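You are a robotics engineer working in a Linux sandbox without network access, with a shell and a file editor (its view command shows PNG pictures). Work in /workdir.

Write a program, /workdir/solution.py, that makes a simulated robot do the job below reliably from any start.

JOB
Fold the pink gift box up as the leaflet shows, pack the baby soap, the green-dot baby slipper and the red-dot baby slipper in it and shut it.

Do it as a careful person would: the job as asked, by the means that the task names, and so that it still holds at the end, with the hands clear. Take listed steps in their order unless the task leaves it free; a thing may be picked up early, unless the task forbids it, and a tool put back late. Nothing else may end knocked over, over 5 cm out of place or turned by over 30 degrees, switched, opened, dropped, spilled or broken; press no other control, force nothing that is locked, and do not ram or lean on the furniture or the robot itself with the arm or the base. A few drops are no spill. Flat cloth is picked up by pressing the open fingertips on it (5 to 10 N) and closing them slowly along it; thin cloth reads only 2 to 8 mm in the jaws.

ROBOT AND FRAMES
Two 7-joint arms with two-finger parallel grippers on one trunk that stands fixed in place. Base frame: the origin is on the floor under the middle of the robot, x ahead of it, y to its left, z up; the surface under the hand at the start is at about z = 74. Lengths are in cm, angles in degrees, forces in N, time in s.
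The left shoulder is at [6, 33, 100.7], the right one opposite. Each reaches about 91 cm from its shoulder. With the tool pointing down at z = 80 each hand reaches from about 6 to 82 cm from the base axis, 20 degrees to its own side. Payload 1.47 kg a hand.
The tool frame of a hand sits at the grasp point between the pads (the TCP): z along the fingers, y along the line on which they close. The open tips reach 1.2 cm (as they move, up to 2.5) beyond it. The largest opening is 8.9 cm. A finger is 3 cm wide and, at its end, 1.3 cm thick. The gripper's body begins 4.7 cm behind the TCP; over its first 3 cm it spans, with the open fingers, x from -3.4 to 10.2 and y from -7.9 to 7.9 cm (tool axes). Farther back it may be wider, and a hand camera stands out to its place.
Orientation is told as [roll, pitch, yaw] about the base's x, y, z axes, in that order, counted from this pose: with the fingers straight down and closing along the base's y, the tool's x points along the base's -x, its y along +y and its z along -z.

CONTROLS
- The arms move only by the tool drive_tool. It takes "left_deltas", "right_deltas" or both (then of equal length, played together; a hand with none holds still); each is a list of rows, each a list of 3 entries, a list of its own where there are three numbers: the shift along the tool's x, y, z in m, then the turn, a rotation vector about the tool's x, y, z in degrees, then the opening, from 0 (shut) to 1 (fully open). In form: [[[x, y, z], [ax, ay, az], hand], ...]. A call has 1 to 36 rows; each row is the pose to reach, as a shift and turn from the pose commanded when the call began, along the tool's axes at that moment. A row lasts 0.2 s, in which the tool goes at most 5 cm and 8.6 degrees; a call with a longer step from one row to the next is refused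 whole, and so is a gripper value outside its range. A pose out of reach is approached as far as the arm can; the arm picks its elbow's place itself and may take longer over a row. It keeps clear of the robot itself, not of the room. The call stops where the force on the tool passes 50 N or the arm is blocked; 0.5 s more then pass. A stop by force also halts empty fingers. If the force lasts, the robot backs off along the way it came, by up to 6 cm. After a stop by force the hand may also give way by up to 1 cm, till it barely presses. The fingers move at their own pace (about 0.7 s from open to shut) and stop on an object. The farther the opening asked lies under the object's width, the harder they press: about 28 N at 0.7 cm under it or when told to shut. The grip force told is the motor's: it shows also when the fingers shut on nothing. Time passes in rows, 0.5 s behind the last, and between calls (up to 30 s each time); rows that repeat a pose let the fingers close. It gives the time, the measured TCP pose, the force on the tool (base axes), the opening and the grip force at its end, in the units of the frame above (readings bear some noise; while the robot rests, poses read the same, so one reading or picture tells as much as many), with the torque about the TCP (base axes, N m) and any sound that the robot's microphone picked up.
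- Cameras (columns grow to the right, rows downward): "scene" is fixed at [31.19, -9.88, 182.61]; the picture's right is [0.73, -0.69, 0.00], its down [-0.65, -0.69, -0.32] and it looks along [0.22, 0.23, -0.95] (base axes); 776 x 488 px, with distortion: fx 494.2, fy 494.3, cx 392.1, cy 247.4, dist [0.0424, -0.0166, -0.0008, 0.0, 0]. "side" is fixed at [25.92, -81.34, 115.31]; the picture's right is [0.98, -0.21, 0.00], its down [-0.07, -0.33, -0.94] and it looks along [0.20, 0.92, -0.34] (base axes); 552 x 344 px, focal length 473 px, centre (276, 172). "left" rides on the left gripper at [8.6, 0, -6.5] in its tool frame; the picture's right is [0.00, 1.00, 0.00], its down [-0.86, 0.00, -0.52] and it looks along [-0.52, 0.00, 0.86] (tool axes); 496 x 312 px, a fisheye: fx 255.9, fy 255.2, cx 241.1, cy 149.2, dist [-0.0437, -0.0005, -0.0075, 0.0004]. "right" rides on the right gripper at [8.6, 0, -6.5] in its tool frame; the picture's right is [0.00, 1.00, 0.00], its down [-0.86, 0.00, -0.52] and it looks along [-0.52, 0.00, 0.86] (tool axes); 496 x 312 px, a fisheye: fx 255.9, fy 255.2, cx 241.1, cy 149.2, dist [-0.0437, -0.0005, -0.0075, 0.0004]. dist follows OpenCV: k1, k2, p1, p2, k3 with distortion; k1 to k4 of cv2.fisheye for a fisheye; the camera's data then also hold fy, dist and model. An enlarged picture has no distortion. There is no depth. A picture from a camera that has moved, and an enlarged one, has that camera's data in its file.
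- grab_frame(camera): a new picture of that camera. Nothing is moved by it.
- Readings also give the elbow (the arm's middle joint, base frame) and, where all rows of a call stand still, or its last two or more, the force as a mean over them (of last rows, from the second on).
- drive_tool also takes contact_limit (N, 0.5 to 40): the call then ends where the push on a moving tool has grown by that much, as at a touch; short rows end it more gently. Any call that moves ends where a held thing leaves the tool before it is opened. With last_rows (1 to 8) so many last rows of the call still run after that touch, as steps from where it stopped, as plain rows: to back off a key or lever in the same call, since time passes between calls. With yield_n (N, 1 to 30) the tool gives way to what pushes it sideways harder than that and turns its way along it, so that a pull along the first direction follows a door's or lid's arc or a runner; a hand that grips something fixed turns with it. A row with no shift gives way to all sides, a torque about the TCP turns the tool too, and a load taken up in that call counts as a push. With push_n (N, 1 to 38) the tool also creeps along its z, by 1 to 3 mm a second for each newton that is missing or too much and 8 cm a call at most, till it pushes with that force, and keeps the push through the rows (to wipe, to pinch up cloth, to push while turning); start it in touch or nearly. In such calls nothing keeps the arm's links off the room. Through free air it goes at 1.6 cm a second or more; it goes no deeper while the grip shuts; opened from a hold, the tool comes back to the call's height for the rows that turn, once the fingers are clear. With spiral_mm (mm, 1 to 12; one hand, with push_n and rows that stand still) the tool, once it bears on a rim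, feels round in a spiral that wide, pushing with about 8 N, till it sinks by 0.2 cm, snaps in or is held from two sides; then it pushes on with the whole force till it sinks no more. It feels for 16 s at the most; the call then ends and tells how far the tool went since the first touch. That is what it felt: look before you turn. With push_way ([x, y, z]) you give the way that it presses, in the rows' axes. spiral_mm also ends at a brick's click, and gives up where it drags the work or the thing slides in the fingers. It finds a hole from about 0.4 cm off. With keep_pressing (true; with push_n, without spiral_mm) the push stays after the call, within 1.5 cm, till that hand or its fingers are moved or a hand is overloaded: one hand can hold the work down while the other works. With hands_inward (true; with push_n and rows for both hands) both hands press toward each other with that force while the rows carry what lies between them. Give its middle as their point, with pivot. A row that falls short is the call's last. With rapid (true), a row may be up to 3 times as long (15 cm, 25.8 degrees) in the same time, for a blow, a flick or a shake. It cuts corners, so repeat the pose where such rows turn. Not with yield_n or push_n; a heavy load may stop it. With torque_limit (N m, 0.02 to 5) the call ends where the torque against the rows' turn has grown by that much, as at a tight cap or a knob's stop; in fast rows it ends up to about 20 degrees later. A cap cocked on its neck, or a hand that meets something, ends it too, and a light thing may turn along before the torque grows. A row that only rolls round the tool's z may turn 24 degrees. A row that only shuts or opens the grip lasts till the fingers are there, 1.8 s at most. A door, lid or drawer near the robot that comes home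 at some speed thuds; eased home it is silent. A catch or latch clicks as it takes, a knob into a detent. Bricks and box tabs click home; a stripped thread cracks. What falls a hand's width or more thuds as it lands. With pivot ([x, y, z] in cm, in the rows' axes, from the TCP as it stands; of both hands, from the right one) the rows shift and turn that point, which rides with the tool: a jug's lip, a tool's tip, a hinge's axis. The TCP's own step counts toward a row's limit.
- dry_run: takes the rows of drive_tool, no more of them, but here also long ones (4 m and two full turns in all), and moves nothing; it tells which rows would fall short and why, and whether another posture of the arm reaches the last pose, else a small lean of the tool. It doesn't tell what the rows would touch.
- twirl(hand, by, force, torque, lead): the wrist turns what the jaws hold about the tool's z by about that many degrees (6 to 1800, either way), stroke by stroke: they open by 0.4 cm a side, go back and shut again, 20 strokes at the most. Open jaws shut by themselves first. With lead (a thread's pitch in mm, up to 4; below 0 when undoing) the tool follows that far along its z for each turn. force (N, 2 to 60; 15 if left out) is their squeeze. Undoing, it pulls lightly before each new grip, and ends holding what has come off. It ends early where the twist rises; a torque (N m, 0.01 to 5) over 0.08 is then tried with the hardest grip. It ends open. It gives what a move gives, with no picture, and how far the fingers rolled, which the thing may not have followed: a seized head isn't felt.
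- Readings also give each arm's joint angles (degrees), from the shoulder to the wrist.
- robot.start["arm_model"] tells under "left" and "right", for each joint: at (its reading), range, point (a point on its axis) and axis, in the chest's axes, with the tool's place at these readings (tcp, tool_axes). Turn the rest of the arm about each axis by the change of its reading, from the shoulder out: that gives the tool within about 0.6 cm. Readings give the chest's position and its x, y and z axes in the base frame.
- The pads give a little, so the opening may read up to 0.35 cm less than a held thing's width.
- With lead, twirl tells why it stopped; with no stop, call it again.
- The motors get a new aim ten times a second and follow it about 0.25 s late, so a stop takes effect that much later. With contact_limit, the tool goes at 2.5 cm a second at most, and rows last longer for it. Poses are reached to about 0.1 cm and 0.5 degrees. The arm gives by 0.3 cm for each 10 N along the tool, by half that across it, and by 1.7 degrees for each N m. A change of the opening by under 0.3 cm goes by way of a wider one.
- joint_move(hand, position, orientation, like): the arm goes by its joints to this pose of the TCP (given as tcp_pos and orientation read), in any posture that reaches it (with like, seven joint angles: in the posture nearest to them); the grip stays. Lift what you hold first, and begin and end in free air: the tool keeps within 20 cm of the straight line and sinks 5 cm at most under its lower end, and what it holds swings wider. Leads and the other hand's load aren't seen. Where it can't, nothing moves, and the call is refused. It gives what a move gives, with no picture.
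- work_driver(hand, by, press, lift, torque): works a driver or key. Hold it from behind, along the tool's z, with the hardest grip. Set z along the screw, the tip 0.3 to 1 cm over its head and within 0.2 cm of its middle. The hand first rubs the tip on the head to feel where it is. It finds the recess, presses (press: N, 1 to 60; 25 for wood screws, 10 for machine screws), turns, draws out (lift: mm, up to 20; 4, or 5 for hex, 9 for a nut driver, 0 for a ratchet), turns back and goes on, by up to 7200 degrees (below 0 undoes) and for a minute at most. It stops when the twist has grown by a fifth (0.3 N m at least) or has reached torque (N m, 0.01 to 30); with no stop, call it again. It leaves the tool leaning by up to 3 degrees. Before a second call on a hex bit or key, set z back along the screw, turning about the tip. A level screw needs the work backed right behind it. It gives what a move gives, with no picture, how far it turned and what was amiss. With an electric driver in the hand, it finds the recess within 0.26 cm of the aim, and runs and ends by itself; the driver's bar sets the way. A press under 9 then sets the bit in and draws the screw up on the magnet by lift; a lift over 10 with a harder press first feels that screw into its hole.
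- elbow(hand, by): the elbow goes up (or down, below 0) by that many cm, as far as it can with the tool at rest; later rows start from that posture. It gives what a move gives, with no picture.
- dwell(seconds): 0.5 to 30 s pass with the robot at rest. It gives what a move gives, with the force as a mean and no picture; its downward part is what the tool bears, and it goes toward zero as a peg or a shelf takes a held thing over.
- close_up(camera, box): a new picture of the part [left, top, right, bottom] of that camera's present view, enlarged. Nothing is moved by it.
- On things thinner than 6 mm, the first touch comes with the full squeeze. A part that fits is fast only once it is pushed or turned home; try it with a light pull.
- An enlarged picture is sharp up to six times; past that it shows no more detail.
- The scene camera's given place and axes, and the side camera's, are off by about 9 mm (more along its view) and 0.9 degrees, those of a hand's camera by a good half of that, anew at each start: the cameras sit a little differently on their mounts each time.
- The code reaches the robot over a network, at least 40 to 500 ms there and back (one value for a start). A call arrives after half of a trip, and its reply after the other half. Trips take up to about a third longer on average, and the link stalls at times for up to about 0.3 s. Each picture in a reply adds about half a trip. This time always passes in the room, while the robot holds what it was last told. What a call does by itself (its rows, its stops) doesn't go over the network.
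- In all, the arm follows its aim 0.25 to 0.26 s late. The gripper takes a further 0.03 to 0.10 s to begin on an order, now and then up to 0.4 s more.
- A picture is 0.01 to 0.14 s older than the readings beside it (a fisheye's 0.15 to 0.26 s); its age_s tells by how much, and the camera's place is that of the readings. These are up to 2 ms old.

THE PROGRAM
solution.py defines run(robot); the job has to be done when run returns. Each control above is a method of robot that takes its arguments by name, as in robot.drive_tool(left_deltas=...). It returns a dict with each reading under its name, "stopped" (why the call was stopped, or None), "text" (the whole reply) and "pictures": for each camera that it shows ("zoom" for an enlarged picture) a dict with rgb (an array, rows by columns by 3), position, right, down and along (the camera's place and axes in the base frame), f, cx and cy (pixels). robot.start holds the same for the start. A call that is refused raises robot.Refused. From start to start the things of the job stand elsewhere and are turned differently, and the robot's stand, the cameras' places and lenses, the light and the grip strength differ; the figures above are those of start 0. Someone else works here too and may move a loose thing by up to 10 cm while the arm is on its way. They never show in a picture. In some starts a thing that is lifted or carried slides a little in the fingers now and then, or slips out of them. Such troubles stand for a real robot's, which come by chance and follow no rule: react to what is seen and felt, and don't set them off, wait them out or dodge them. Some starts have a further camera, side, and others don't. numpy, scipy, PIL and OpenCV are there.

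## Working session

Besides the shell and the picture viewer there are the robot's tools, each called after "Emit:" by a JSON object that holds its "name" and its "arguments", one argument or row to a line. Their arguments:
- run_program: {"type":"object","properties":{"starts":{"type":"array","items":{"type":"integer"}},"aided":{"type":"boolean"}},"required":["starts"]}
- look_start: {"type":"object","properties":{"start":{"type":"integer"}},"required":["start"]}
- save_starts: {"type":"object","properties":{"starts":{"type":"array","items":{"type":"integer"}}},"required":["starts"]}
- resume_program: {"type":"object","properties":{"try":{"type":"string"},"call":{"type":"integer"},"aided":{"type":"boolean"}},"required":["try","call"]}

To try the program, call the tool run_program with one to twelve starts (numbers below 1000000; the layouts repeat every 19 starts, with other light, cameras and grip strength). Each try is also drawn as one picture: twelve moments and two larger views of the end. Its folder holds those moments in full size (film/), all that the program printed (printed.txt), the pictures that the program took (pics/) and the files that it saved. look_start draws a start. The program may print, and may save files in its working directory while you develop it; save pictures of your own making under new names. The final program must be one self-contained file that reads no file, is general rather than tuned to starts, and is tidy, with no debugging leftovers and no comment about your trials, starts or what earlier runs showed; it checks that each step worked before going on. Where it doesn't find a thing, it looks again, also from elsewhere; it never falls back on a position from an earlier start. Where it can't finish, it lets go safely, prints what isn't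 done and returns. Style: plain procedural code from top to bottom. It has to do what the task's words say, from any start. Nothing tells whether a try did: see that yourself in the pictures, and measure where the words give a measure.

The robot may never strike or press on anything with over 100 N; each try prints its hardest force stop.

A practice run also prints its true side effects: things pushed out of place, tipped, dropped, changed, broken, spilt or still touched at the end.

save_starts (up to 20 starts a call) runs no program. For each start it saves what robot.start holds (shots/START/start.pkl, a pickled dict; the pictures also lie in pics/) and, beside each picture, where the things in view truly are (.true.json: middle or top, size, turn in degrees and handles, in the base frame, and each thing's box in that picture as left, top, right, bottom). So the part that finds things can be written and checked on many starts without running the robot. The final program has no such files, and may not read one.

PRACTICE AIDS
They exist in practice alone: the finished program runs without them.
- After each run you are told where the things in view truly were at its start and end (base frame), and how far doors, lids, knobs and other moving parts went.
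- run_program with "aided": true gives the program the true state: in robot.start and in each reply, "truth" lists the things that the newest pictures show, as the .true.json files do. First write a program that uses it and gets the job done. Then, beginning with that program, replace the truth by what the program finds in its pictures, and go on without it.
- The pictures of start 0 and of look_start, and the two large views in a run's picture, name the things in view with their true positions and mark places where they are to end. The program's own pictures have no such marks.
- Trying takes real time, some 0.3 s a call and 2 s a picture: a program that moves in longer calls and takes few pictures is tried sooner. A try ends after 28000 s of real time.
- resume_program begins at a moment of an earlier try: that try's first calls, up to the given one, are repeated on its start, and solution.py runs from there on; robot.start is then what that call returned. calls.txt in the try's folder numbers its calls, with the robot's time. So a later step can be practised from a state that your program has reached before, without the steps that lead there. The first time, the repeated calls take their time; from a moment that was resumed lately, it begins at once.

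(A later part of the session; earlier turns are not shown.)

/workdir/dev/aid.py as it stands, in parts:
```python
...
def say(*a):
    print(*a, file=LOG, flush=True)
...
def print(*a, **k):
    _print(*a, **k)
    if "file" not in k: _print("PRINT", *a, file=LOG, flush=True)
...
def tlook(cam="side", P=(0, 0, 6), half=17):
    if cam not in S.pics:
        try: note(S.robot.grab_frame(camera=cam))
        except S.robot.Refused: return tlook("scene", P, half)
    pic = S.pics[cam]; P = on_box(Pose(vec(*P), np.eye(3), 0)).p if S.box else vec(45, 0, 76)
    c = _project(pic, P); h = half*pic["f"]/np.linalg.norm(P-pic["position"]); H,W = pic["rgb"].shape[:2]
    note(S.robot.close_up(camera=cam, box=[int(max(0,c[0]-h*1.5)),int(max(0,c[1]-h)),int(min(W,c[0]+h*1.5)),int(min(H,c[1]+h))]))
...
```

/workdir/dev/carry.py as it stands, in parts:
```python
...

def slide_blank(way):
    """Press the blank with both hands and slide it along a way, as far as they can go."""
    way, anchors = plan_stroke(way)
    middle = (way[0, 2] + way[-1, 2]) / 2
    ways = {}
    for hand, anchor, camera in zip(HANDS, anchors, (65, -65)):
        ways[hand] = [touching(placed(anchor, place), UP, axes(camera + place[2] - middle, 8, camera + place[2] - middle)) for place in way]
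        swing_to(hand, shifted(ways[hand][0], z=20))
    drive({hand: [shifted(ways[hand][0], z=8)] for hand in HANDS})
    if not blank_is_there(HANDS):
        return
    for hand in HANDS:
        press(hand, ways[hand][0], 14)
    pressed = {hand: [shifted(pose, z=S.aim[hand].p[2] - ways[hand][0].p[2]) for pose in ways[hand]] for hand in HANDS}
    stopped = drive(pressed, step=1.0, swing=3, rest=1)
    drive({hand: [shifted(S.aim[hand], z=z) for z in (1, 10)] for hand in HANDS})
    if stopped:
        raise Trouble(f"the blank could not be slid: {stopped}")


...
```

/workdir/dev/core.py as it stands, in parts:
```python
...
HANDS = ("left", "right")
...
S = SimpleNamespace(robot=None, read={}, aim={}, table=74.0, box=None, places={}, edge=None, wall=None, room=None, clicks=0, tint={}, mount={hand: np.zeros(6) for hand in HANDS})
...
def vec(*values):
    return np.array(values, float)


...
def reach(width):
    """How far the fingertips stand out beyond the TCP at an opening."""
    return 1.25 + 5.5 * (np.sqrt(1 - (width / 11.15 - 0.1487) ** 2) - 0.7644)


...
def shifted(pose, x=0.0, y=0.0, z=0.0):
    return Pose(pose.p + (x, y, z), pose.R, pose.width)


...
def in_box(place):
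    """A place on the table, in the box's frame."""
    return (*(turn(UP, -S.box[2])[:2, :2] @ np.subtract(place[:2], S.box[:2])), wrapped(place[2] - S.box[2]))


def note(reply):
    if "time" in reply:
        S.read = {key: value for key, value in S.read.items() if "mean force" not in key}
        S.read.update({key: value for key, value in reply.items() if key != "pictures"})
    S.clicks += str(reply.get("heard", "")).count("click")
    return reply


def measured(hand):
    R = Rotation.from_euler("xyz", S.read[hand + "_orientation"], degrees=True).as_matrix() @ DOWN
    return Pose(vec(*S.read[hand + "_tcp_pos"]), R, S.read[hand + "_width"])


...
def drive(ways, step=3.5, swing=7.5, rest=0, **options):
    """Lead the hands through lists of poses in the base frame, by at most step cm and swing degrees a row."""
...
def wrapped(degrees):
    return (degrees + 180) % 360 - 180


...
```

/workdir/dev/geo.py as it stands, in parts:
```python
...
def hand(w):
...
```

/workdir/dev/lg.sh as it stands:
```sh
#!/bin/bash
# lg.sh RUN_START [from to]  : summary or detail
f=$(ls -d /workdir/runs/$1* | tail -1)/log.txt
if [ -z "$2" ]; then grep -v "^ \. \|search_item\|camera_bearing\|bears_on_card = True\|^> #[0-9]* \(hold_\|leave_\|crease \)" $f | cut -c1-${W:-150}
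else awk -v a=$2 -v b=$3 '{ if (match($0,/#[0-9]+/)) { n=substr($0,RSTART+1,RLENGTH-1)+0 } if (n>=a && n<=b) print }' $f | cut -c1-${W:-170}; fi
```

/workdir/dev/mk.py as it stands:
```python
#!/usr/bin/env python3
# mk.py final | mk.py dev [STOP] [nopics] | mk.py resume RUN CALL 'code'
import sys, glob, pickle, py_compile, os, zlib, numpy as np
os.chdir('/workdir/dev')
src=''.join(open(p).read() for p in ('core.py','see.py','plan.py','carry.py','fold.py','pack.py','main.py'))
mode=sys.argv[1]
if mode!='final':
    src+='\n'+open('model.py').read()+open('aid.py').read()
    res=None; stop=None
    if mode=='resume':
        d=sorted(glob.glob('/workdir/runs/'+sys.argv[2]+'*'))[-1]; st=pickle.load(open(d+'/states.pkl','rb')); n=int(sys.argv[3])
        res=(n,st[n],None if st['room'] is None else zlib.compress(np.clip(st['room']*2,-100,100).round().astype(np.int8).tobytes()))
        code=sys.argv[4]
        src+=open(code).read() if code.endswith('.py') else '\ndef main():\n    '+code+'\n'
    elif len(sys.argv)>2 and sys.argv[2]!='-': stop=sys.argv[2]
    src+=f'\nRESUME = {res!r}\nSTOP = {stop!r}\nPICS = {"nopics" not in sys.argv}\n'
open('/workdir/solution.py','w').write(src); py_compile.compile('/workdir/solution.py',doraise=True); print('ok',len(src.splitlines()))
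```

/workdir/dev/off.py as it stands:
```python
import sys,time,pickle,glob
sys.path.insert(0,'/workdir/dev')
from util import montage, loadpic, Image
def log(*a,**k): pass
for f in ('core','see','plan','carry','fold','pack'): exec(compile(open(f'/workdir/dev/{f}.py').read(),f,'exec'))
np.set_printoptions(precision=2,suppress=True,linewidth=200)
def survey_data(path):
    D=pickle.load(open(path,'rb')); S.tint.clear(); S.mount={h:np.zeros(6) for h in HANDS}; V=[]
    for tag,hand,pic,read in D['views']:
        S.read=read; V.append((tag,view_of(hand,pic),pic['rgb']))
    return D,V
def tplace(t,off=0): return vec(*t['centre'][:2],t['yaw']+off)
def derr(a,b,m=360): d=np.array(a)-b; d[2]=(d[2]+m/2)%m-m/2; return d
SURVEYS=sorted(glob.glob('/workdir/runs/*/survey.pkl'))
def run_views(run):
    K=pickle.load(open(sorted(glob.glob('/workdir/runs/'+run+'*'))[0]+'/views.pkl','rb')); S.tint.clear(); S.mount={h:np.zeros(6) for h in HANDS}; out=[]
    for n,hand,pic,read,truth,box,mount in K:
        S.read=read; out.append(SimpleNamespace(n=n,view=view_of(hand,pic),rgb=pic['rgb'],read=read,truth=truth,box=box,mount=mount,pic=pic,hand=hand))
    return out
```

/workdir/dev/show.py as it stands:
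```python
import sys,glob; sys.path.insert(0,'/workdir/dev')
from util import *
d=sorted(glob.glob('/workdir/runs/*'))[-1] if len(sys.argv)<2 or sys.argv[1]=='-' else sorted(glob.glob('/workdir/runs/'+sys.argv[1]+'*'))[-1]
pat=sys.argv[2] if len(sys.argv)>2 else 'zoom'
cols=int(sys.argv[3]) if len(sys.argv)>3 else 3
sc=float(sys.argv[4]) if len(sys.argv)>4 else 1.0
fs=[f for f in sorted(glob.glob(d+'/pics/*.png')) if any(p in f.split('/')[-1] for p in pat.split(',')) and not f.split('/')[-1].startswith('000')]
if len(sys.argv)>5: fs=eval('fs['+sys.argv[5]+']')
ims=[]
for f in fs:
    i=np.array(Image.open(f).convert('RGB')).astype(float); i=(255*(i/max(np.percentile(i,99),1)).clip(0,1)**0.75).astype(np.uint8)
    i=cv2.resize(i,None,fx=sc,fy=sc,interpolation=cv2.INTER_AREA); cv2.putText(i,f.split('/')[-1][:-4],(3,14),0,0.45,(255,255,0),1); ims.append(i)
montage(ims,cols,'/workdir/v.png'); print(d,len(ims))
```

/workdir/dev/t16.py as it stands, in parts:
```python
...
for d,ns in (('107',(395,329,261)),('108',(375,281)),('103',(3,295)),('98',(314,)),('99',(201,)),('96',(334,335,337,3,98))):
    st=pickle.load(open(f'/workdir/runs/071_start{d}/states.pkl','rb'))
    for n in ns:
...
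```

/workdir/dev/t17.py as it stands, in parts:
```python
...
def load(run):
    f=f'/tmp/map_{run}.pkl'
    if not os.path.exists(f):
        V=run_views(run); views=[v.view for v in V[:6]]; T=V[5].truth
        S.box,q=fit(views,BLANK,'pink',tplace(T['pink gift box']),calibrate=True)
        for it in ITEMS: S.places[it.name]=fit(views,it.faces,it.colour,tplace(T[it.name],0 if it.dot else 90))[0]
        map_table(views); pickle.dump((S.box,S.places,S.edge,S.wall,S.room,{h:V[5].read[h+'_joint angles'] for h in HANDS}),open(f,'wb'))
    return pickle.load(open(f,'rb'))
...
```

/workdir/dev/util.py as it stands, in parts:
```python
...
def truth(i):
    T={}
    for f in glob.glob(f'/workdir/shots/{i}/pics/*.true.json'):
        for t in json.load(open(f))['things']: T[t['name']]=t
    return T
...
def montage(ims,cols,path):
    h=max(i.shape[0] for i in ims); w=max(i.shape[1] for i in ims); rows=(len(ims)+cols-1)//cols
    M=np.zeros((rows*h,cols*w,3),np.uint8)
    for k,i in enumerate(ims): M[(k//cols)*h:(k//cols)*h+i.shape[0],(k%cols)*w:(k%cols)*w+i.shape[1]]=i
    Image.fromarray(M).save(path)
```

```bash
cd /workdir/dev; cat > t18.py <<'E'
from off import *
for d in sorted(glob.glob('/workdir/runs/'+sys.argv[1]+'*')):
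    st=pickle.load(open(d+'/states.pkl','rb')); L=open(d+'/log.txt').read().splitlines()
    for i,l in enumerate(L):
        if l.startswith('>') and 'slide_blank' in l:
            j=next(k for k in range(i+1,len(L)) if L[k].startswith('> ') and 'survey' in L[k]); seg=L[i:j]
            both=[x for x in seg if x.startswith(' . ') and ' L[' in x and ' R[' in x]
            if len(both)<3: print(d[-8:],'no stroke'); continue
            num=lambda x:int(re.search(r'#(\d+)',x)[1])
            n0,n1=num(both[1])-1,num([x for x in both if float(re.search(r' L\[([^\]]*)\]',x)[1].split()[2])<2][-1])
            after=next(x for x in L[j:] if 'fit pink' in x); B1=[float(v) for v in re.search(r'\((.*)\)',after)[1].split()]
            s0,s1=pickle.loads(st[n0]),pickle.loads(st[n1]); B0=s0['box']; out=''
            for h in HANDS:
                t=[]
                for s,B in ((s0,B0),(s1,B1)):
                    S.read=s['read']; m=measured(h); p=m.p+m.R@vec(0,0,reach(0)); S.box=B; t.append((p,vec(*in_box((p[0],p[1],0))[:2])))
                out+=f" {h[0]} {t[0][1].round(1)}->{t[1][1].round(1)} mv{(t[1][0]-t[0][0])[:2].round(0)} slip {np.linalg.norm(t[1][1]-t[0][1]):.1f}"
            print(d[-3:],f"x{B0[0]:.0f} e{s0['edge']:.0f} dt{s1['read']['time']-s0['read']['time']:.0f} rot{wrapped(B1[2]-B0[2]):.0f}",out.replace('[ ','[').replace('  ',' '),'STOP' if any('!!' in x for x in seg) else '')
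E
python3 t18.py 071;  ./lg.sh 071_start112 112 122 | cut -c1-200;  ./lg.sh 071_start112 153 159 | cut -c1-200
```

```text
101 x51 e30 dt10 rot14  l [-20.1 -2.4]->[-15.8 -16. ] mv[-20.  6.] slip 14.2 r [19.8 1.8]->[20.  1.6] mv[3. 2.] slip 0.2 
101 x50 e30 dt7 rot10  l [-20.  -2.5]->[-17.8 -10.1] mv[-14.  1.] slip 7.9 r [19.7 1.9]->[20.4 1.4] mv[-0. 0.] slip 0.8 
101 x47 e30 dt6 rot6  l [-20.  -2.7]->[-19.1 -5.6] mv[-8. -1.] slip 3.1 r [19.7 2. ]->[20.1 2. ] mv[-1. -0.] slip 0.4 
103 x48 e25 dt13 rot76  l [-12.7 -8.3]->[-9.8 -10.8] mv[-27.  5.] slip 3.8 r [11.6 18. ]->[9.9 18.3] mv[20. 11.] slip 1.7 
103 x42 e25 dt5 rot5  l [-20.1 -2.7]->[-19.5 -3.9] mv[-4. -1.] slip 1.4 r [19.7 2.1]->[20.  2.4] mv[1. -0.] slip 0.4 
107 x38 e20 dt8 rot-21  l [-11.7  8.5]->[-11.8  8.8] mv[5. -0.] slip 0.3 r [20.1 -2.4]->[18.7 -5.3] mv[-11.  2.] slip 3.3 
108 x41 e25 dt6 rot6  l [-20.  -2.7]->[-19.7 -3.6] mv[-2. -1.] slip 0.9 r [19.8 2.4]->[19.8 3.1] mv[3. -0.] slip 0.7 
110 x53 e30 dt12 rot42  l [-19.9 -2.5]->[-16.7 -8. ] mv[-27.  7.] slip 6.3 r [11.4 18.3]->[10. 17.9] mv[6. 12.] slip 1.4 
110 x45 e30 dt6 rot7  l [-19.9 -2.7]->[-19.1 -5.1] mv[-6. -2.] slip 2.6 r [19.8 2.2]->[20.1 2.3] mv[1. -1.] slip 0.4 
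112 x32 e20 dt2 rot0  l [-19.5  2.3]->[-19.8  2.4] mv[2. 0.] slip 0.3 r [20.2 2.1]->[20.  1.8] mv[2. 0.] slip 0.4 STOP
112 x34 e20 dt4 rot2  l [-19.5 -2.7]->[-19.9 -2.3] mv[1. 0.] slip 0.5 r [20.2 2.1]->[19.7 2.8] mv[3. -0.] slip 0.9 STOP
112 x36 e20 dt6 rot9  l [-19.5 -2.7]->[-19.7 -3.9] mv[-2. 0.] slip 1.3 r [20.2 2.1]->[19.5 3.8] mv[7. 0.] slip 1.9 
t95 x57 e30 dt13 rot78  l [-12.4 -8.8]->[-9.6 -10.1] mv[-34.  4.] slip 3.1 r [11.6 17.9]->[11. 18.4] mv[13. 10.] slip 0.7 
t96 x46 e20 dt14 rot-89  l [-11.6 18.2]->[-10.7 19.1] mv[25. 1.] slip 1.2 r [12.4 -8.3]->[10.3 -9.3] mv[-27.  1.] slip 2.4 
t97 x53 e40 dt6 rot5  l [-19.9 -2.7]->[-19.2 -6. ] mv[-8. -1.] slip 3.4 r [19.7 2. ]->[20.  1.7] mv[-1. -0.] slip 0.4 
t98 x52 e35 dt8 rot18  l [5.9 -8. ]->[7.3 -9.8] mv[4. 12.] slip 2.3 r [-11.4 18.8]->[-11.2 15.9] mv[16. 10.] slip 2.9 STOP
t98 x59 e35 dt14 rot69  l [6.3 -8.5]->[12. -5.9] mv[-15. -12.] slip 6.2 r [5.1 25.8]->[0. 26.1] mv[32. -6.] slip 5.1 
t98 x57 e35 dt11 rot47  l [-12.3 -8.5]->[-8.9 -13.4] mv[-24.  0.] slip 6.0 r [20.1 2. ]->[20.6 3.3] mv[8. -6.] slip 1.4 STOP
t98 x50 e35 dt7 rot8  l [-20.  -2.7]->[-19.2 -6.3] mv[-11.  0.] slip 3.7 r [19.7 2.4]->[20.1 1.3] mv[-2. 0.] slip 1.1 
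t99 x54 e35 dt10 rot-27  l [-19.9  1.8]->[-22.4  1.8] mv[0. 12.] slip 2.5 r [19.8 -2.5]->[17. -4.9] mv[-21.  9.] slip 3.7 
 . #112 drive t=203 L[-19.53 2.27 0.4 ] F[1.2 -2.6 14.2] w0.0 j[ 9 4 3 151 15 28 56]
 . #113 drive t=205 R[20.33 2.14 0.55] F[-0.9 0.8 -1.1] w0.0 j[36 -8 2 167 23 20 90]
 . #114 drive t=206 R[20.2 2.11 0.42] F[1.6 -2.6 11.3] w0.0 j[36 -8 2 167 23 20 90]
 . #115 drive t=208 R[20.2 2.12 0.4 ] F[2.8 -1.9 16.8] w0.0 j[36 -8 2 167 23 19 90]
 . #116 drive t=209 R[20.2 2.1 0.43] F[-1.7 2.3 8.1] w0.0 j[37 -8 2 167 24 19 89]
 . #117 drive t=210 R[20.2 2.11 0.4 ] F[1.9 -1.6 18.4] w0.0 j[36 -8 2 167 23 19 90]
 . #118 drive t=212 R[20.2 2.11 0.42] F[-0.4 1.2 11.5] w0.0 j[36 -8 2 167 24 19 89]
 . #119 drive t=213 R[20.2 2.11 0.41] F[1.3 -0.2 15.4] w0.0 j[36 -8 2 167 23 19 90]
 . #120 drive t=214 L[-20.2 4.07 0.46] F[0.8 0.9 0.1] w0.0 j[ 9 6 2 148 14 30 56] R[19.59 3.73 0.44] F[-1.3 0.9 1.5] w0.0 j[35 -5 1 164 22 20 88]
  !! #120 stopped stopped in row 5 (left hand): the force on the tool passed its limit at 50 N (the readings are from after the stop); the commanded pose is now the measu
 . #121 drive t=216 L[-20.14 3.97 10.38] F[-0.2 -0.2 0. ] w0.0 j[ 8 -9 2 144 10 48 61] R[19.57 3.69 10.28] F[-0.3 0.1 0.5] w0.0 j[30 -25 3 160 12 44 97]
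PRINT Trying again, as the blank could not be slid: stopped in row 5 (left hand): the force on the tool passed its limit at 50 N (the readings are from after the stop); t
 . #122 drive t=218 L[-20.06 3.94 12.45] F[-0.2 0.5 -1.2] w1.01 j[ 8 -12 2 142 9 52 61]
 . #153 drive t=280 L[-19.5 -2.69 0.39] F[-1.3 -3. 15. ] w0.03 j[ 8 -1 3 158 16 27 55]
 . #154 drive t=282 R[20.31 2. 0.73] F[-1.2 0.2 -0.6] w0.0 j[36 -6 0 163 21 21 89]
 . #155 drive t=283 R[20.22 2.05 0.41] F[2.5 -3. 11.4] w0.0 j[36 -5 0 163 22 20 89]
 . #156 drive t=284 R[20.22 2.05 0.4 ] F[0.8 -3.1 13.1] w0.0 j[36 -5 0 163 22 20 88]
 . #157 drive t=288 L[-19.9 -1.31 0.45] F[-0.5 -0.4 0.7] w0.03 j[ 8 0 2 156 16 27 56] R[19.52 5.08 0.45] F[0.2 -1.2 2.3] w0.0 j[34 0 -2 158 20 22 83]
  !! #157 stopped stopped in row 15 (right hand): the force on the tool passed its limit at 50 N (the readings are from after the stop); the commanded pose is now the mea
 . #158 drive t=290 L[-19.94 -1.36 10.18] F[-0. 0.1 0.6] w0.03 j[ 7 -17 2 152 11 47 62] R[19.61 5.15 10.36] F[-0.4 0.9 0.2] w0.0 j[31 -19 -1 154 10 44 92]
PRINT Trying again, as the blank could not be slid: stopped in row 15 (right hand): the force on the tool passed its limit at 50 N (the readings are from after the stop);
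 . #159 drive t=291 L[-19.95 -1.42 12.24] F[-0.3 0.1 0. ] w1.03 j[ 6 -20 2 150 10 52 62]
```

```bash
cd /workdir/dev; cat > x1.py <<'E'
def main():
    tlook("scene", (0,0,0), 30)
    for i in range(9):
        r = drive({h: [shifted(S.aim[h], x=0.5)] for h in HANDS}, rest=2)
        if r: break
    tlook("scene", (0,0,0), 30); tlook("side", (-10,-5,0), 18)
    note(S.robot.grab_frame(camera="left")); note(S.robot.grab_frame(camera="right"))
E
python3 mk.py resume 071_start112 119 x1.py
```

```text
ok 1369
```

Emit:
{"name": "resume_program", "arguments": {
  "try": "071_start112",
  "call": 119,
  "aided": true
}}

```text
start 112: the program ran to its end; ended at 224 s after 16 calls; force stops 0; side effects: gift right inner is still touched; gift left inner is still touched; picture: runs/072_start112/film.png
truly, at the start (base frame, cm): pink gift box middle [32.0, 5.4, 74.1], turned -106.0 degrees; baby soap middle [46.8, 47.9, 75.2], turned 76.0 degrees; pink gift box inside top [32.3, 5.2, 74.3], turned -106.0 degrees; green-dot baby slipper middle [51.1, 33.3, 75.6], turned -53.0 degrees; red-dot baby slipper middle [40.9, -23.2, 75.6], turned 56.0 degrees; pink gift box left inner wall middle [37.6, 25.2, 74.1], turned to 0.0 degrees (shut 90.0, open 0.0); gift box leaflet middle [77.4, 37.6, 87.3], turned -89.0 degrees; pink gift box lid middle [49.5, 0.4, 74.1], turned to -0.0 degrees (shut 90.0, open 0.0); pink gift box back wall middle [40.8, 2.8, 74.1], turned to -0.0 degrees (shut 90.0, open 0.0); pink gift box left wall top middle [36.7, 22.0, 74.1], turned to 0.0 degrees (shut 90.0, open 0.0); pink gift box right lid wing middle [46.3, -11.2, 74.1], turned to 0.0 degrees (shut 90.0, open 0.0); pink gift box tuck flap middle [57.9,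 -2.0, 74.1], turned to -0.0 degrees (shut 90.0, open 0.0); pink gift box right back ear middle [37.1, -9.9, 74.1], turned to 0.0 degrees (shut 90.0, open 0.0); pink gift box left outer wall middle [35.8, 18.7, 74.1], turned to 0.0 degrees (shut 90.0, open 0.0); pink gift box left lid wing middle [52.9, 11.8, 74.1], turned to 0.0 degrees (shut 90.0, open 0.0); pink gift box left back ear middle [44.3, 15.6, 74.1], turned to 0.0 degrees (shut 90.0, open 0.0)
truly, at the end (base frame, cm): pink gift box middle [36.0, 5.3, 74.2], turned -106.0 degrees; baby soap middle [46.8, 47.9, 75.2], turned 76.0 degrees; pink gift box inside top [36.3, 5.2, 74.3], turned -106.0 degrees; green-dot baby slipper middle [56.6, 41.0, 75.6], turned 58.0 degrees; red-dot baby slipper middle [69.2, -21.0, 75.6], turned -59.0 degrees; pink gift box left inner wall middle [41.6, 25.1, 74.1], turned to 0.2 degrees (shut 90.0, open 0.0); pink gift box right inner wall middle [30.3, -14.5, 74.1], turned to 0.2 degrees (shut 90.0, open 0.0); pink gift box right wall top middle [31.2, -11.3, 74.1], turned to -0.2 degrees (shut 90.0, open 0.0); pink gift box left wall top middle [40.7, 21.9, 74.1], turned to -0.1 degrees (shut 90.0, open 0.0); pink gift box right outer wall middle [32.2, -8.1, 74.2], turned to -0.0 degrees (shut 90.0, open 0.0); pink gift box left outer wall middle [39.8, 18.7, 74.2], turned to -0.0 degrees (shut 90.0, open 0.0); pink gift box right back ear middle [41.1, -9.9, 74.2], turned to 0.0 degrees (shut 90.0, open 0.0); pink gift box left back ear middle [48.3, 15.6, 74.2], turned to 0.0 degrees (shut 90.0, open 0.0); pink gift box right front ear middle [23.6, -5.0, 74.2], turned to 0.0 degrees (shut 90.0, open 0.0); pink gift box left front ear middle [30.8, 20.5, 74.2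], turned to 0.0 degrees (shut 90.0, open 0.0); pink gift box right lid wing middle [50.4, -11.2, 74.2], turned to 0.0 degrees (shut 90.0, open 0.0)
truly, parts that move: pink gift box left inner wall turns from 90 (shut) to 0 (open) degrees: 0 at the start, 0 to 0.3 on the way, 0.2 at the end; pink gift box lid turns from 90 (shut) to 0 (open) degrees: -0 at the start, -0 to -0 on the way, -0 at the end; pink gift box back wall turns from 90 (shut) to 0 (open) degrees: -0 at the start, -0 to -0 on the way, -0 at the end; pink gift box left wall top turns from 90 (shut) to 0 (open) degrees: 0 at the start, -0.2 to 0 on the way, -0.1 at the end; pink gift box right lid wing turns from 90 (shut) to 0 (open) degrees: 0 at the start, 0 to 0 on the way, 0 at the end; pink gift box tuck flap turns from 90 (shut) to 0 (open) degrees: -0 at the start, -0 to -0 on the way, -0 at the end; pink gift box right back ear turns from 90 (shut) to 0 (open) degrees: 0 at the start, 0 to 0 on the way, 0 at the end; pink gift box left outer wall turns from 90 (shut) to 0 (open) degrees: 0 at the start, -0.1 to 0 on the way, -0 at the end
```

```bash
cd /workdir/dev; cut -c1-170 ../runs/072_start112/log.txt; python3 show.py 072 zoom,left,right 3 0.8
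```

```text
 . #122 drive t=213 L[-19.61 2.61 0.39] F[2.7 -6.2 17.7] w0.0 j[ 9 4 3 150 15 29 56] R[20.2 2.37 0.4 ] F[-0.2 -5.3 14.4] w0.0 j[36 -7 2 166 23 20 89]
 . #123 drive t=214 L[-19.74 3.09 0.38] F[2.3 -5.5 15.6] w0.0 j[ 9 5 3 149 14 29 56] R[20.1 2.85 0.4 ] F[0.8 -6.5 17.2] w0.0 j[36 -6 1 165 22 20 89]
 . #124 drive t=215 L[-19.89 3.63 0.4 ] F[2.4 -5.5 15.2] w0.0 j[ 9 6 3 148 14 29 56] R[19.99 3.34 0.39] F[1.1 -6.3 17.9] w0.0 j[35 -6 1 164 22 20 89]
 . #125 drive t=216 L[-20.04 4.04 0.41] F[1.9 -5.3 15.3] w0.0 j[ 9 6 3 148 14 30 56] R[19.82 3.84 0.4 ] F[1. -6.5 17.4] w0.0 j[35 -5 1 164 22 20 88]
 . #126 drive t=218 L[-20.16 4.51 0.41] F[1.1 -5.3 15.6] w0.0 j[ 9 7 3 147 14 30 56] R[19.73 4.33 0.38] F[1.5 -6.9 17.5] w0.0 j[35 -4 0 163 22 21 88]
 . #127 drive t=219 L[-20.29 5. 0.41] F[0.9 -5.1 14.7] w0.0 j[ 9 8 2 146 14 30 56] R[19.61 4.81 0.38] F[2.9 -7. 18.6] w0.0 j[34 -4 0 162 21 21 88]
 . #128 drive t=220 L[-20.41 5.51 0.4 ] F[1.5 -5.9 16.6] w0.0 j[ 9 9 2 144 14 30 56] R[19.48 5.28 0.38] F[2.7 -6.9 17.9] w0.0 j[34 -3 0 161 21 21 87]
 . #129 drive t=222 L[-20.58 5.94 0.39] F[1.3 -5.9 15. ] w0.0 j[ 9 9 2 144 13 31 56] R[19.35 5.81 0.39] F[2.7 -7. 17.5] w0.0 j[34 -2 -1 160 21 21 87]
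 . #130 drive t=223 L[-20.69 6.45 0.4 ] F[1.2 -4.7 14.3] w0.0 j[ 9 10 2 142 13 31 56] R[19.22 6.4 0.4 ] F[2.3 -6.5 18. ] w0.0 j[34 -2 -1 159 20 22 86]
/workdir/runs/072_start112 5
```

View /workdir/v.png

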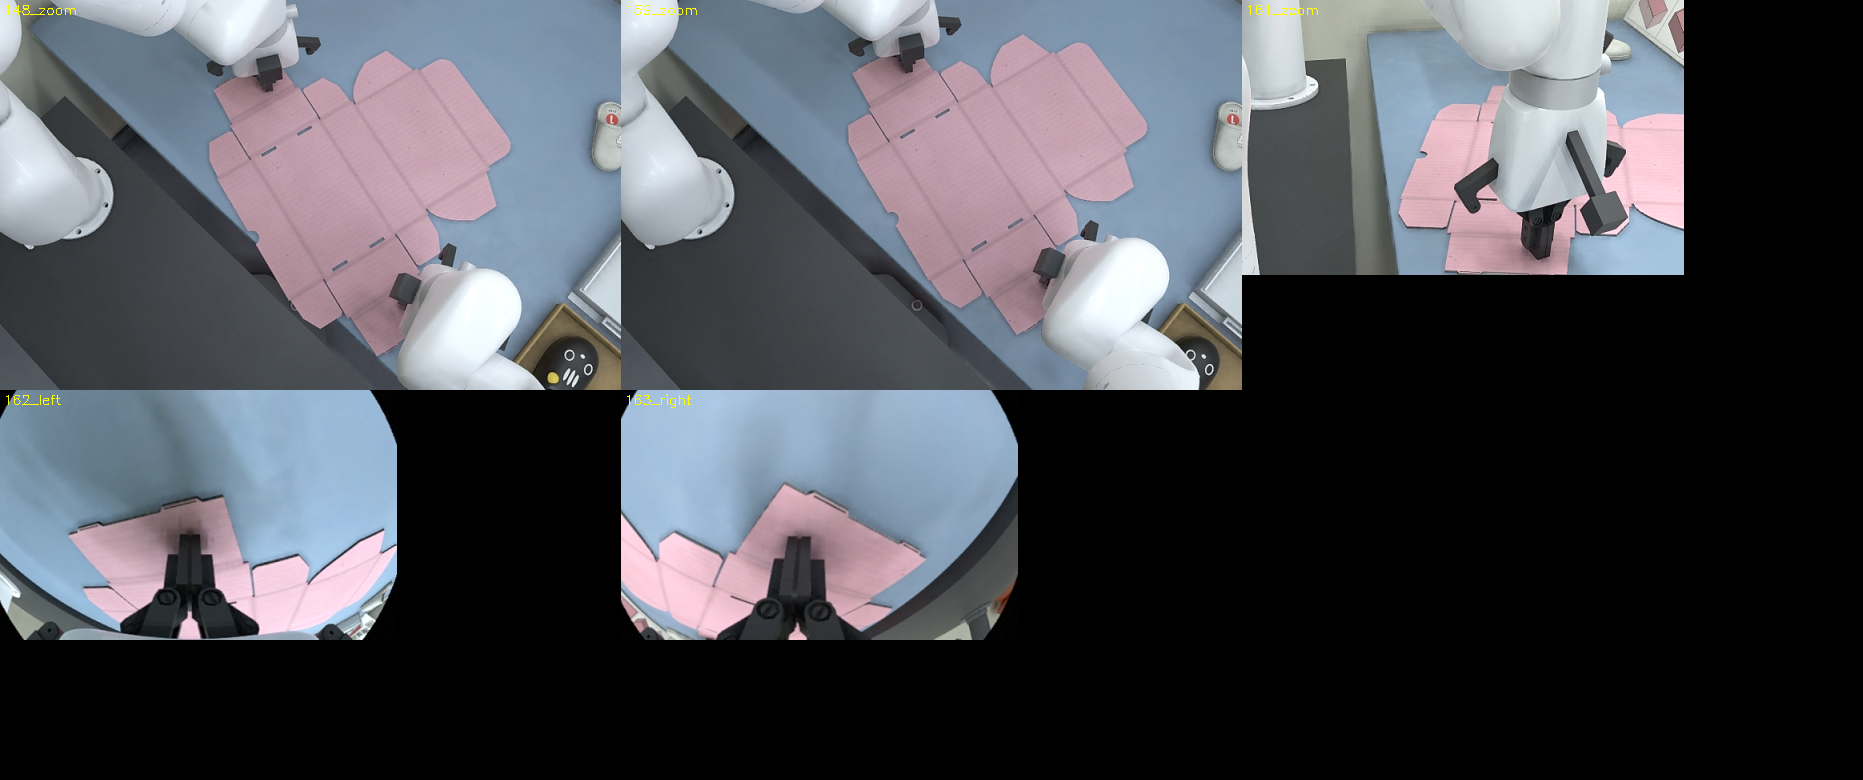

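```bash
cd /workdir/dev; cat > x1.py <<'E'
def main():
    def where():
        note(S.robot.grab_frame(camera="scene")); b = S.truth["pink gift box"]; return vec(*b["centre"][:2], b["yaw"])
    drive({h: [shifted(S.aim[h], x=5)] for h in HANDS}, step=0.25, rest=2)
    for step, opt in ((0.25, {}), (0.5, {}), (0.25, dict(push_n=10)), (0.5, dict(push_n=10)), (1.0, dict(push_n=10))):
        for dx in (9, -9):
            if opt:
                for h in HANDS: S.aim[h] = S.aim[h]._replace(p=vec(*S.aim[h].p[:2], S.aim[h].p[2]))
            a = where(); t = S.read["time"]
            try: r = drive({h: [shifted(S.aim[h], x=dx)] for h in HANDS}, step=step, **opt)
            except S.robot.Refused as e: say("refused", e); return
            say("RESULT", step, opt, dx, where() - a, r, S.read["time"] - t)
            if opt: say(S.read["text"][-700:].replace("\n", " | "))
E
python3 mk.py resume 071_start112 119 x1.py
```

```text
ok 1375
```

Emit:
{"name": "resume_program", "arguments": {
  "try": "071_start112",
  "call": 119,
  "aided": true
}}

```text
start 112: the program ran to its end; ended at 275 s after 31 calls; force stops 0; side effects: gift right inner is still touched; gift left inner is still touched; picture: runs/073_start112/film.png
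truly, at the start (base frame, cm): pink gift box middle [32.0, 5.4, 74.1], turned -106.0 degrees; baby soap middle [46.8, 47.9, 75.2], turned 76.0 degrees; pink gift box inside top [32.3, 5.2, 74.3], turned -106.0 degrees; green-dot baby slipper middle [51.1, 33.3, 75.6], turned -53.0 degrees; red-dot baby slipper middle [40.9, -23.2, 75.6], turned 56.0 degrees; pink gift box left inner wall middle [37.6, 25.2, 74.1], turned to 0.0 degrees (shut 90.0, open 0.0); gift box leaflet middle [77.4, 37.6, 87.3], turned -89.0 degrees; pink gift box lid middle [49.5, 0.4, 74.1], turned to -0.0 degrees (shut 90.0, open 0.0); pink gift box back wall middle [40.8, 2.8, 74.1], turned to -0.0 degrees (shut 90.0, open 0.0); pink gift box left wall top middle [36.7, 22.0, 74.1], turned to 0.0 degrees (shut 90.0, open 0.0); pink gift box right lid wing middle [46.3, -11.2, 74.1], turned to 0.0 degrees (shut 90.0, open 0.0); pink gift box tuck flap middle [57.9, -2.0, 74.1], turned to -0.0 degrees (shut 90.0, open 0.0); pink gift box right back ear middle [37.1, -9.9, 74.1], turned to 0.0 degrees (shut 90.0, open 0.0); pink gift box left outer wall middle [35.8, 18.7, 74.1], turned to 0.0 degrees (shut 90.0, open 0.0); pink gift box left lid wing middle [52.9, 11.8, 74.1], turned to 0.0 degrees (shut 90.0, open 0.0); pink gift box left back ear middle [44.3, 15.6, 74.1], turned to 0.0 degrees (shut 90.0, open 0.0)
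truly, at the end (base frame, cm): pink gift box middle [43.7, 6.6, 74.2], turned -106.0 degrees; baby soap middle [46.8, 47.9, 75.2], turned 76.0 degrees; pink gift box inside top [44.1, 6.5, 74.3], turned -106.0 degrees; green-dot baby slipper middle [56.6, 41.0, 75.6], turned 58.0 degrees; red-dot baby slipper middle [69.2, -21.0, 75.6], turned -59.0 degrees; pink gift box left wall top middle [48.4, 23.2, 74.1], turned to -0.2 degrees (shut 90.0, open 0.0); pink gift box right inner wall middle [38.1, -13.3, 74.2], turned to -0.2 degrees (shut 90.0, open 0.0); pink gift box left inner wall middle [49.3, 26.4, 74.1], turned to 0.3 degrees (shut 90.0, open 0.0); pink gift box left outer wall middle [47.5, 20.0, 74.2], turned to -0.0 degrees (shut 90.0, open 0.0); pink gift box left front ear middle [38.6, 21.8, 74.2], turned to 0.0 degrees (shut 90.0, open 0.0); pink gift box right wall top middle [39.0, -10.1, 74.2], turned to -0.2 degrees (shut 90.0, open 0.0); pink gift box right outer wall middle [39.9, -6.8, 74.2], turned to 0.2 degrees (shut 90.0, open 0.0); pink gift box right front ear middle [31.3, -3.7, 74.2], turned to 0.0 degrees (shut 90.0, open 0.0); pink gift box left back ear middle [56.0, 16.8, 74.2], turned to 0.0 degrees (shut 90.0, open 0.0); pink gift box right back ear middle [48.8, -8.6, 74.2], turned to 0.0 degrees (shut 90.0, open 0.0); pink gift box front wall middle [34.9, 9.1, 74.2], turned to 0.2 degrees (shut 90.0, open 0.0)
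truly, parts that move: pink gift box left inner wall turns from 90 (shut) to 0 (open) degrees: 0 at the start, 0 to 0.3 on the way, 0.3 at the end; pink gift box lid turns from 90 (shut) to 0 (open) degrees: -0 at the start, -0 to -0 on the way, -0 at the end; pink gift box back wall turns from 90 (shut) to 0 (open) degrees: -0 at the start, -0 to -0 on the way, -0 at the end; pink gift box left wall top turns from 90 (shut) to 0 (open) degrees: 0 at the start, -0.2 to 0 on the way, -0.2 at the end; pink gift box right lid wing turns from 90 (shut) to 0 (open) degrees: 0 at the start, 0 to 0 on the way, 0 at the end; pink gift box tuck flap turns from 90 (shut) to 0 (open) degrees: -0 at the start, -0 to -0 on the way, -0 at the end; pink gift box right back ear turns from 90 (shut) to 0 (open) degrees: 0 at the start, 0 to 0 on the way, 0 at the end; pink gift box left outer wall turns from 90 (shut) to 0 (open) degrees: 0 at the start, 0 to 0 on the way, -0 at the end
```

```bash
cd /workdir/dev; grep -v "^_\|chest" ../runs/073_start112/log.txt | sed 's/ j\[[^]]*\]//g' | cut -c1-200
```

```text
 . #120 drive t=216 L[-20.82 6.85 0.4 ] F[0.9 -5.1 14.5] w0.0 R[19.04 6.63 0.4 ] F[3.1 -7.7 19.4] w0.0
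 . #122 drive t=224 L[-23.3 15.54 0.39] F[0.6 -4.4 13.4] w0.0 R[16.57 15.31 0.41] F[1.1 -5.4 14. ] w0.0
RESULT 0.25 {} 9 [8.6 0.  0. ] None 8.199999999999989
 . #125 drive t=232 L[-21.06 7.49 0.4 ] F[-2. 1.9 11.4] w0.0 R[18.86 7.16 0.42] F[1.4 3.8 12. ] w0.0
RESULT 0.25 {} -9 [-6.1  0.2  0. ] None 8.300000000000011
 . #128 drive t=237 L[-23.36 15.6 0.4 ] F[0.8 -4.2 13.5] w0.0 R[16.61 15.38 0.41] F[2.6 -6.7 16.3] w0.0
RESULT 0.5 {} 9 [7.1 0.1 0. ] None 4.800000000000011
 . #131 drive t=242 L[-21.08 7.51 0.41] F[-2.2 4.1 10.5] w0.0 R[18.78 7.38 0.41] F[0.6 4.8 12.9] w0.0
RESULT 0.5 {} -9 [-5.4  0.2  0. ] None 4.699999999999989
 . #134 drive t=250 L[-23.36 15.52 0.42] F[1.3 -4.3 10.8] w0.0 R[16.73 15.43 0.42] F[0.5 -3.2 9. ] w0.0
RESULT 0.25 {'push_n': 10} 9 [6.7 0.1 0. ] None 8.400000000000006
 . #137 drive t=259 L[-21.09 7.39 0.42] F[-2. 4. 8.4] w0.0 R[18.99 7.18 0.4 ] F[0.9 3.6 9. ] w0.0
RESULT 0.25 {'push_n': 10} -9 [-5.7  0.2  0. ] None 8.400000000000006
 . #140 drive t=264 L[-23.41 15.53 0.42] F[0.8 -3.5 9. ] w0.0 R[16.75 15.4 0.4 ] F[1.8 -4.4 10.1] w0.0
RESULT 0.5 {'push_n': 10} 9 [ 6.6  0.2 -1. ] None 4.699999999999989
 . #143 drive t=268 L[-21.09 7.36 0.43] F[-0.3 3.6 7.9] w0.0 R[18.99 7.2 0.38] F[-0.7 2.1 9.8] w0.0
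RESULT 0.5 {'push_n': 10} -9 [-5.8  0.1  1. ] None 4.800000000000011
 . #146 drive t=271 L[-23.35 15.53 0.43] F[0.4 -3.3 11.8] w0.0 R[16.71 15.41 0.4 ] F[1.5 -5.8 10.3] w0.0
RESULT 1.0 {'push_n': 10} 9 [ 7.3  0.1 -1. ] None 3.0
 . #149 drive t=274 L[-21.09 7.34 0.42] F[-2. 2.6 8.6] w0.0 R[19.03 7.1 0.35] F[0.3 3.2 7.4] w0.0
RESULT 1.0 {'push_n': 10} -9 [-6.1  0.1  1. ] None 2.8999999999999773
```

```bash
cd /workdir/dev; cat > t19.py <<'E'
from off import *
ims=[]
for run,ns in (('071_start107',(264,268,277,290)),('071_start96',(313,322,328)),('071_start108',None),('071_start102',(6,8,12,14,18,20))):
    V=run_views(run); print(run,[(v.n,v.hand[0]) for v in V][-22:], {h:t.round(2) for h,t in S.tint.items()})
    for v in V:
        if ns and any(abs(v.n-n)<1 for n in ns):
            i=v.rgb.copy(); cv2.putText(i,f"{run[-3:]} {v.n}",(3,14),0,0.5,(255,255,0),1); ims.append(i)
montage(ims,4,'/workdir/v.png')
E
python3 t19.py; ./lg.sh 071_start107 | sed -n '/pack baby/,$p' | head -40 | cut -c1-120
```

```text
071_start107 [(277, 'l'), (286, 'l'), (296, 'l'), (298, 'r'), (310, 'l'), (314, 'l'), (323, 'l'), (332, 'l'), (342, 'l'), (344, 'r'), (356, 'l'), (360, 'l'), (369, 'l'), (378, 'l'), (388, 'l'), (390, 'r'), (402, 'l'), (406, 'l'), (415, 'l'), (424, 'l'), (434, 'l'), (436, 'r')] {'left': array([-0.21,  0.2 ,  4.62], dtype=float32), 'right': array([-0.18,  0.19,  4.61], dtype=float32)}
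071_start96 [(56, 'l'), (66, 'r'), (70, 'r'), (83, 'l'), (85, 'r'), (89, 'l'), (91, 'r'), (95, 'l'), (97, 'r'), (102, 'l'), (104, 'r'), (121, 'l'), (123, 'r'), (127, 'l'), (129, 'r'), (133, 'l'), (135, 'r'), (145, 'r'), (309, 'l'), (313, 'l'), (322, 'l'), (328, 'l')] {'left': array([-0.22,  0.18,  4.59], dtype=float32), 'right': array([-0.2 ,  0.16,  4.72], dtype=float32)}
071_start108 [(265, 'l'), (271, 'l'), (280, 'l'), (284, 'l'), (293, 'l'), (299, 'l'), (309, 'r'), (313, 'r'), (319, 'r'), (329, 'l'), (331, 'r'), (344, 'r'), (348, 'r'), (358, 'r'), (368, 'l'), (370, 'r'), (383, 'r'), (387, 'r'), (397, 'r'), (403, 'r'), (449, 'r'), (466, 'r')] {'left': array([-0.17,  0.15,  4.77], dtype=float32), 'right': array([-0.16,  0.15,  4.75], dtype=float32)}
071_start102 [(6, 'l'), (8, 'r'), (12, 'l'), (14, 'r'), (18, 'l'), (20, 'r'), (24, 'l'), (26, 'r'), (30, 'l'), (32, 'r'), (36, 'l'), (38, 'r')] {'left': array([-0.19,  0.19,  4.47], dtype=float32), 'right': array([-0.22,  0.19,  4.76], dtype=float32)}
> #260 pack baby 
> #261 pick left baby  9
 #264 fit soap = (33.40 31.51 120.22) 0.75
 #268 fit soap = (33.92 31.81 119.72) 0.90
> #273 put_in -1 baby 
 #277 fit soap = (45.00 -0.50 -90 8) 0.00
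 #277 fit soap = (45.00 -0.50 90 8) 0.00
PRINT Trying again, as the baby soap has slipped in the fingers.
  !! #281 stopped stopped in row 3 (left hand): the force on the tool changed by as much as was asked; the commanded pos
> #283 look_into_box -1
 #290 fit pink = (46.50 -0.53 -89.80) 0.71
 #290 colour_share soap = 0.00
 #290 fit soap = (48.50 32.50 -170) 0.00
 #290 lies_in_box baby = False
 #298 fit soap = (33.20 32.53 122.61) 0.80
> #307 pick left baby  9
 #310 fit soap = (33.35 32.15 121.13) 0.82
 #314 fit soap = (33.45 32.21 120.28) 0.90
> #319 put_in -1 baby 
 #323 fit soap = (44.50 -0.54 -89.80 8) 0.00
 #323 fit soap = (44.50 -0.54 90.20 8) 0.00
PRINT Trying again, as the baby soap has slipped in the fingers.
  !! #327 stopped stopped in row 3 (left hand): the force on the tool changed by as much as was asked; the commanded pos
> #329 look_into_box -1
 #336 fit pink = (46.53 -0.50 -90.07) 0.69
 #336 colour_share soap = 0.00
 #336 fit soap = (48.00 32.50 -160) 0.00
 #336 lies_in_box baby = False
 #344 fit soap = (33.26 32.51 123.39) 0.73
> #353 pick left baby  9
 #356 fit soap = (33.21 32.57 122.74) 0.72
 #360 fit soap = (33.26 32.61 122.16) 0.90
> #365 put_in -1 baby 
 #369 fit soap = (44.53 -0.50 -90.07 8) 0.00
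 #369 fit soap = (44.53 -0.50 89.93 8) 0.00
PRINT Trying again, as the baby soap has slipped in the fingers.
> #375 look_into_box -1
 #382 fit pink = (46.49 -0.52 -90.07) 0.72
 #382 colour_share soap = 0.00
 #382 fit soap = (48.50 32.50 -170) 0.00
```

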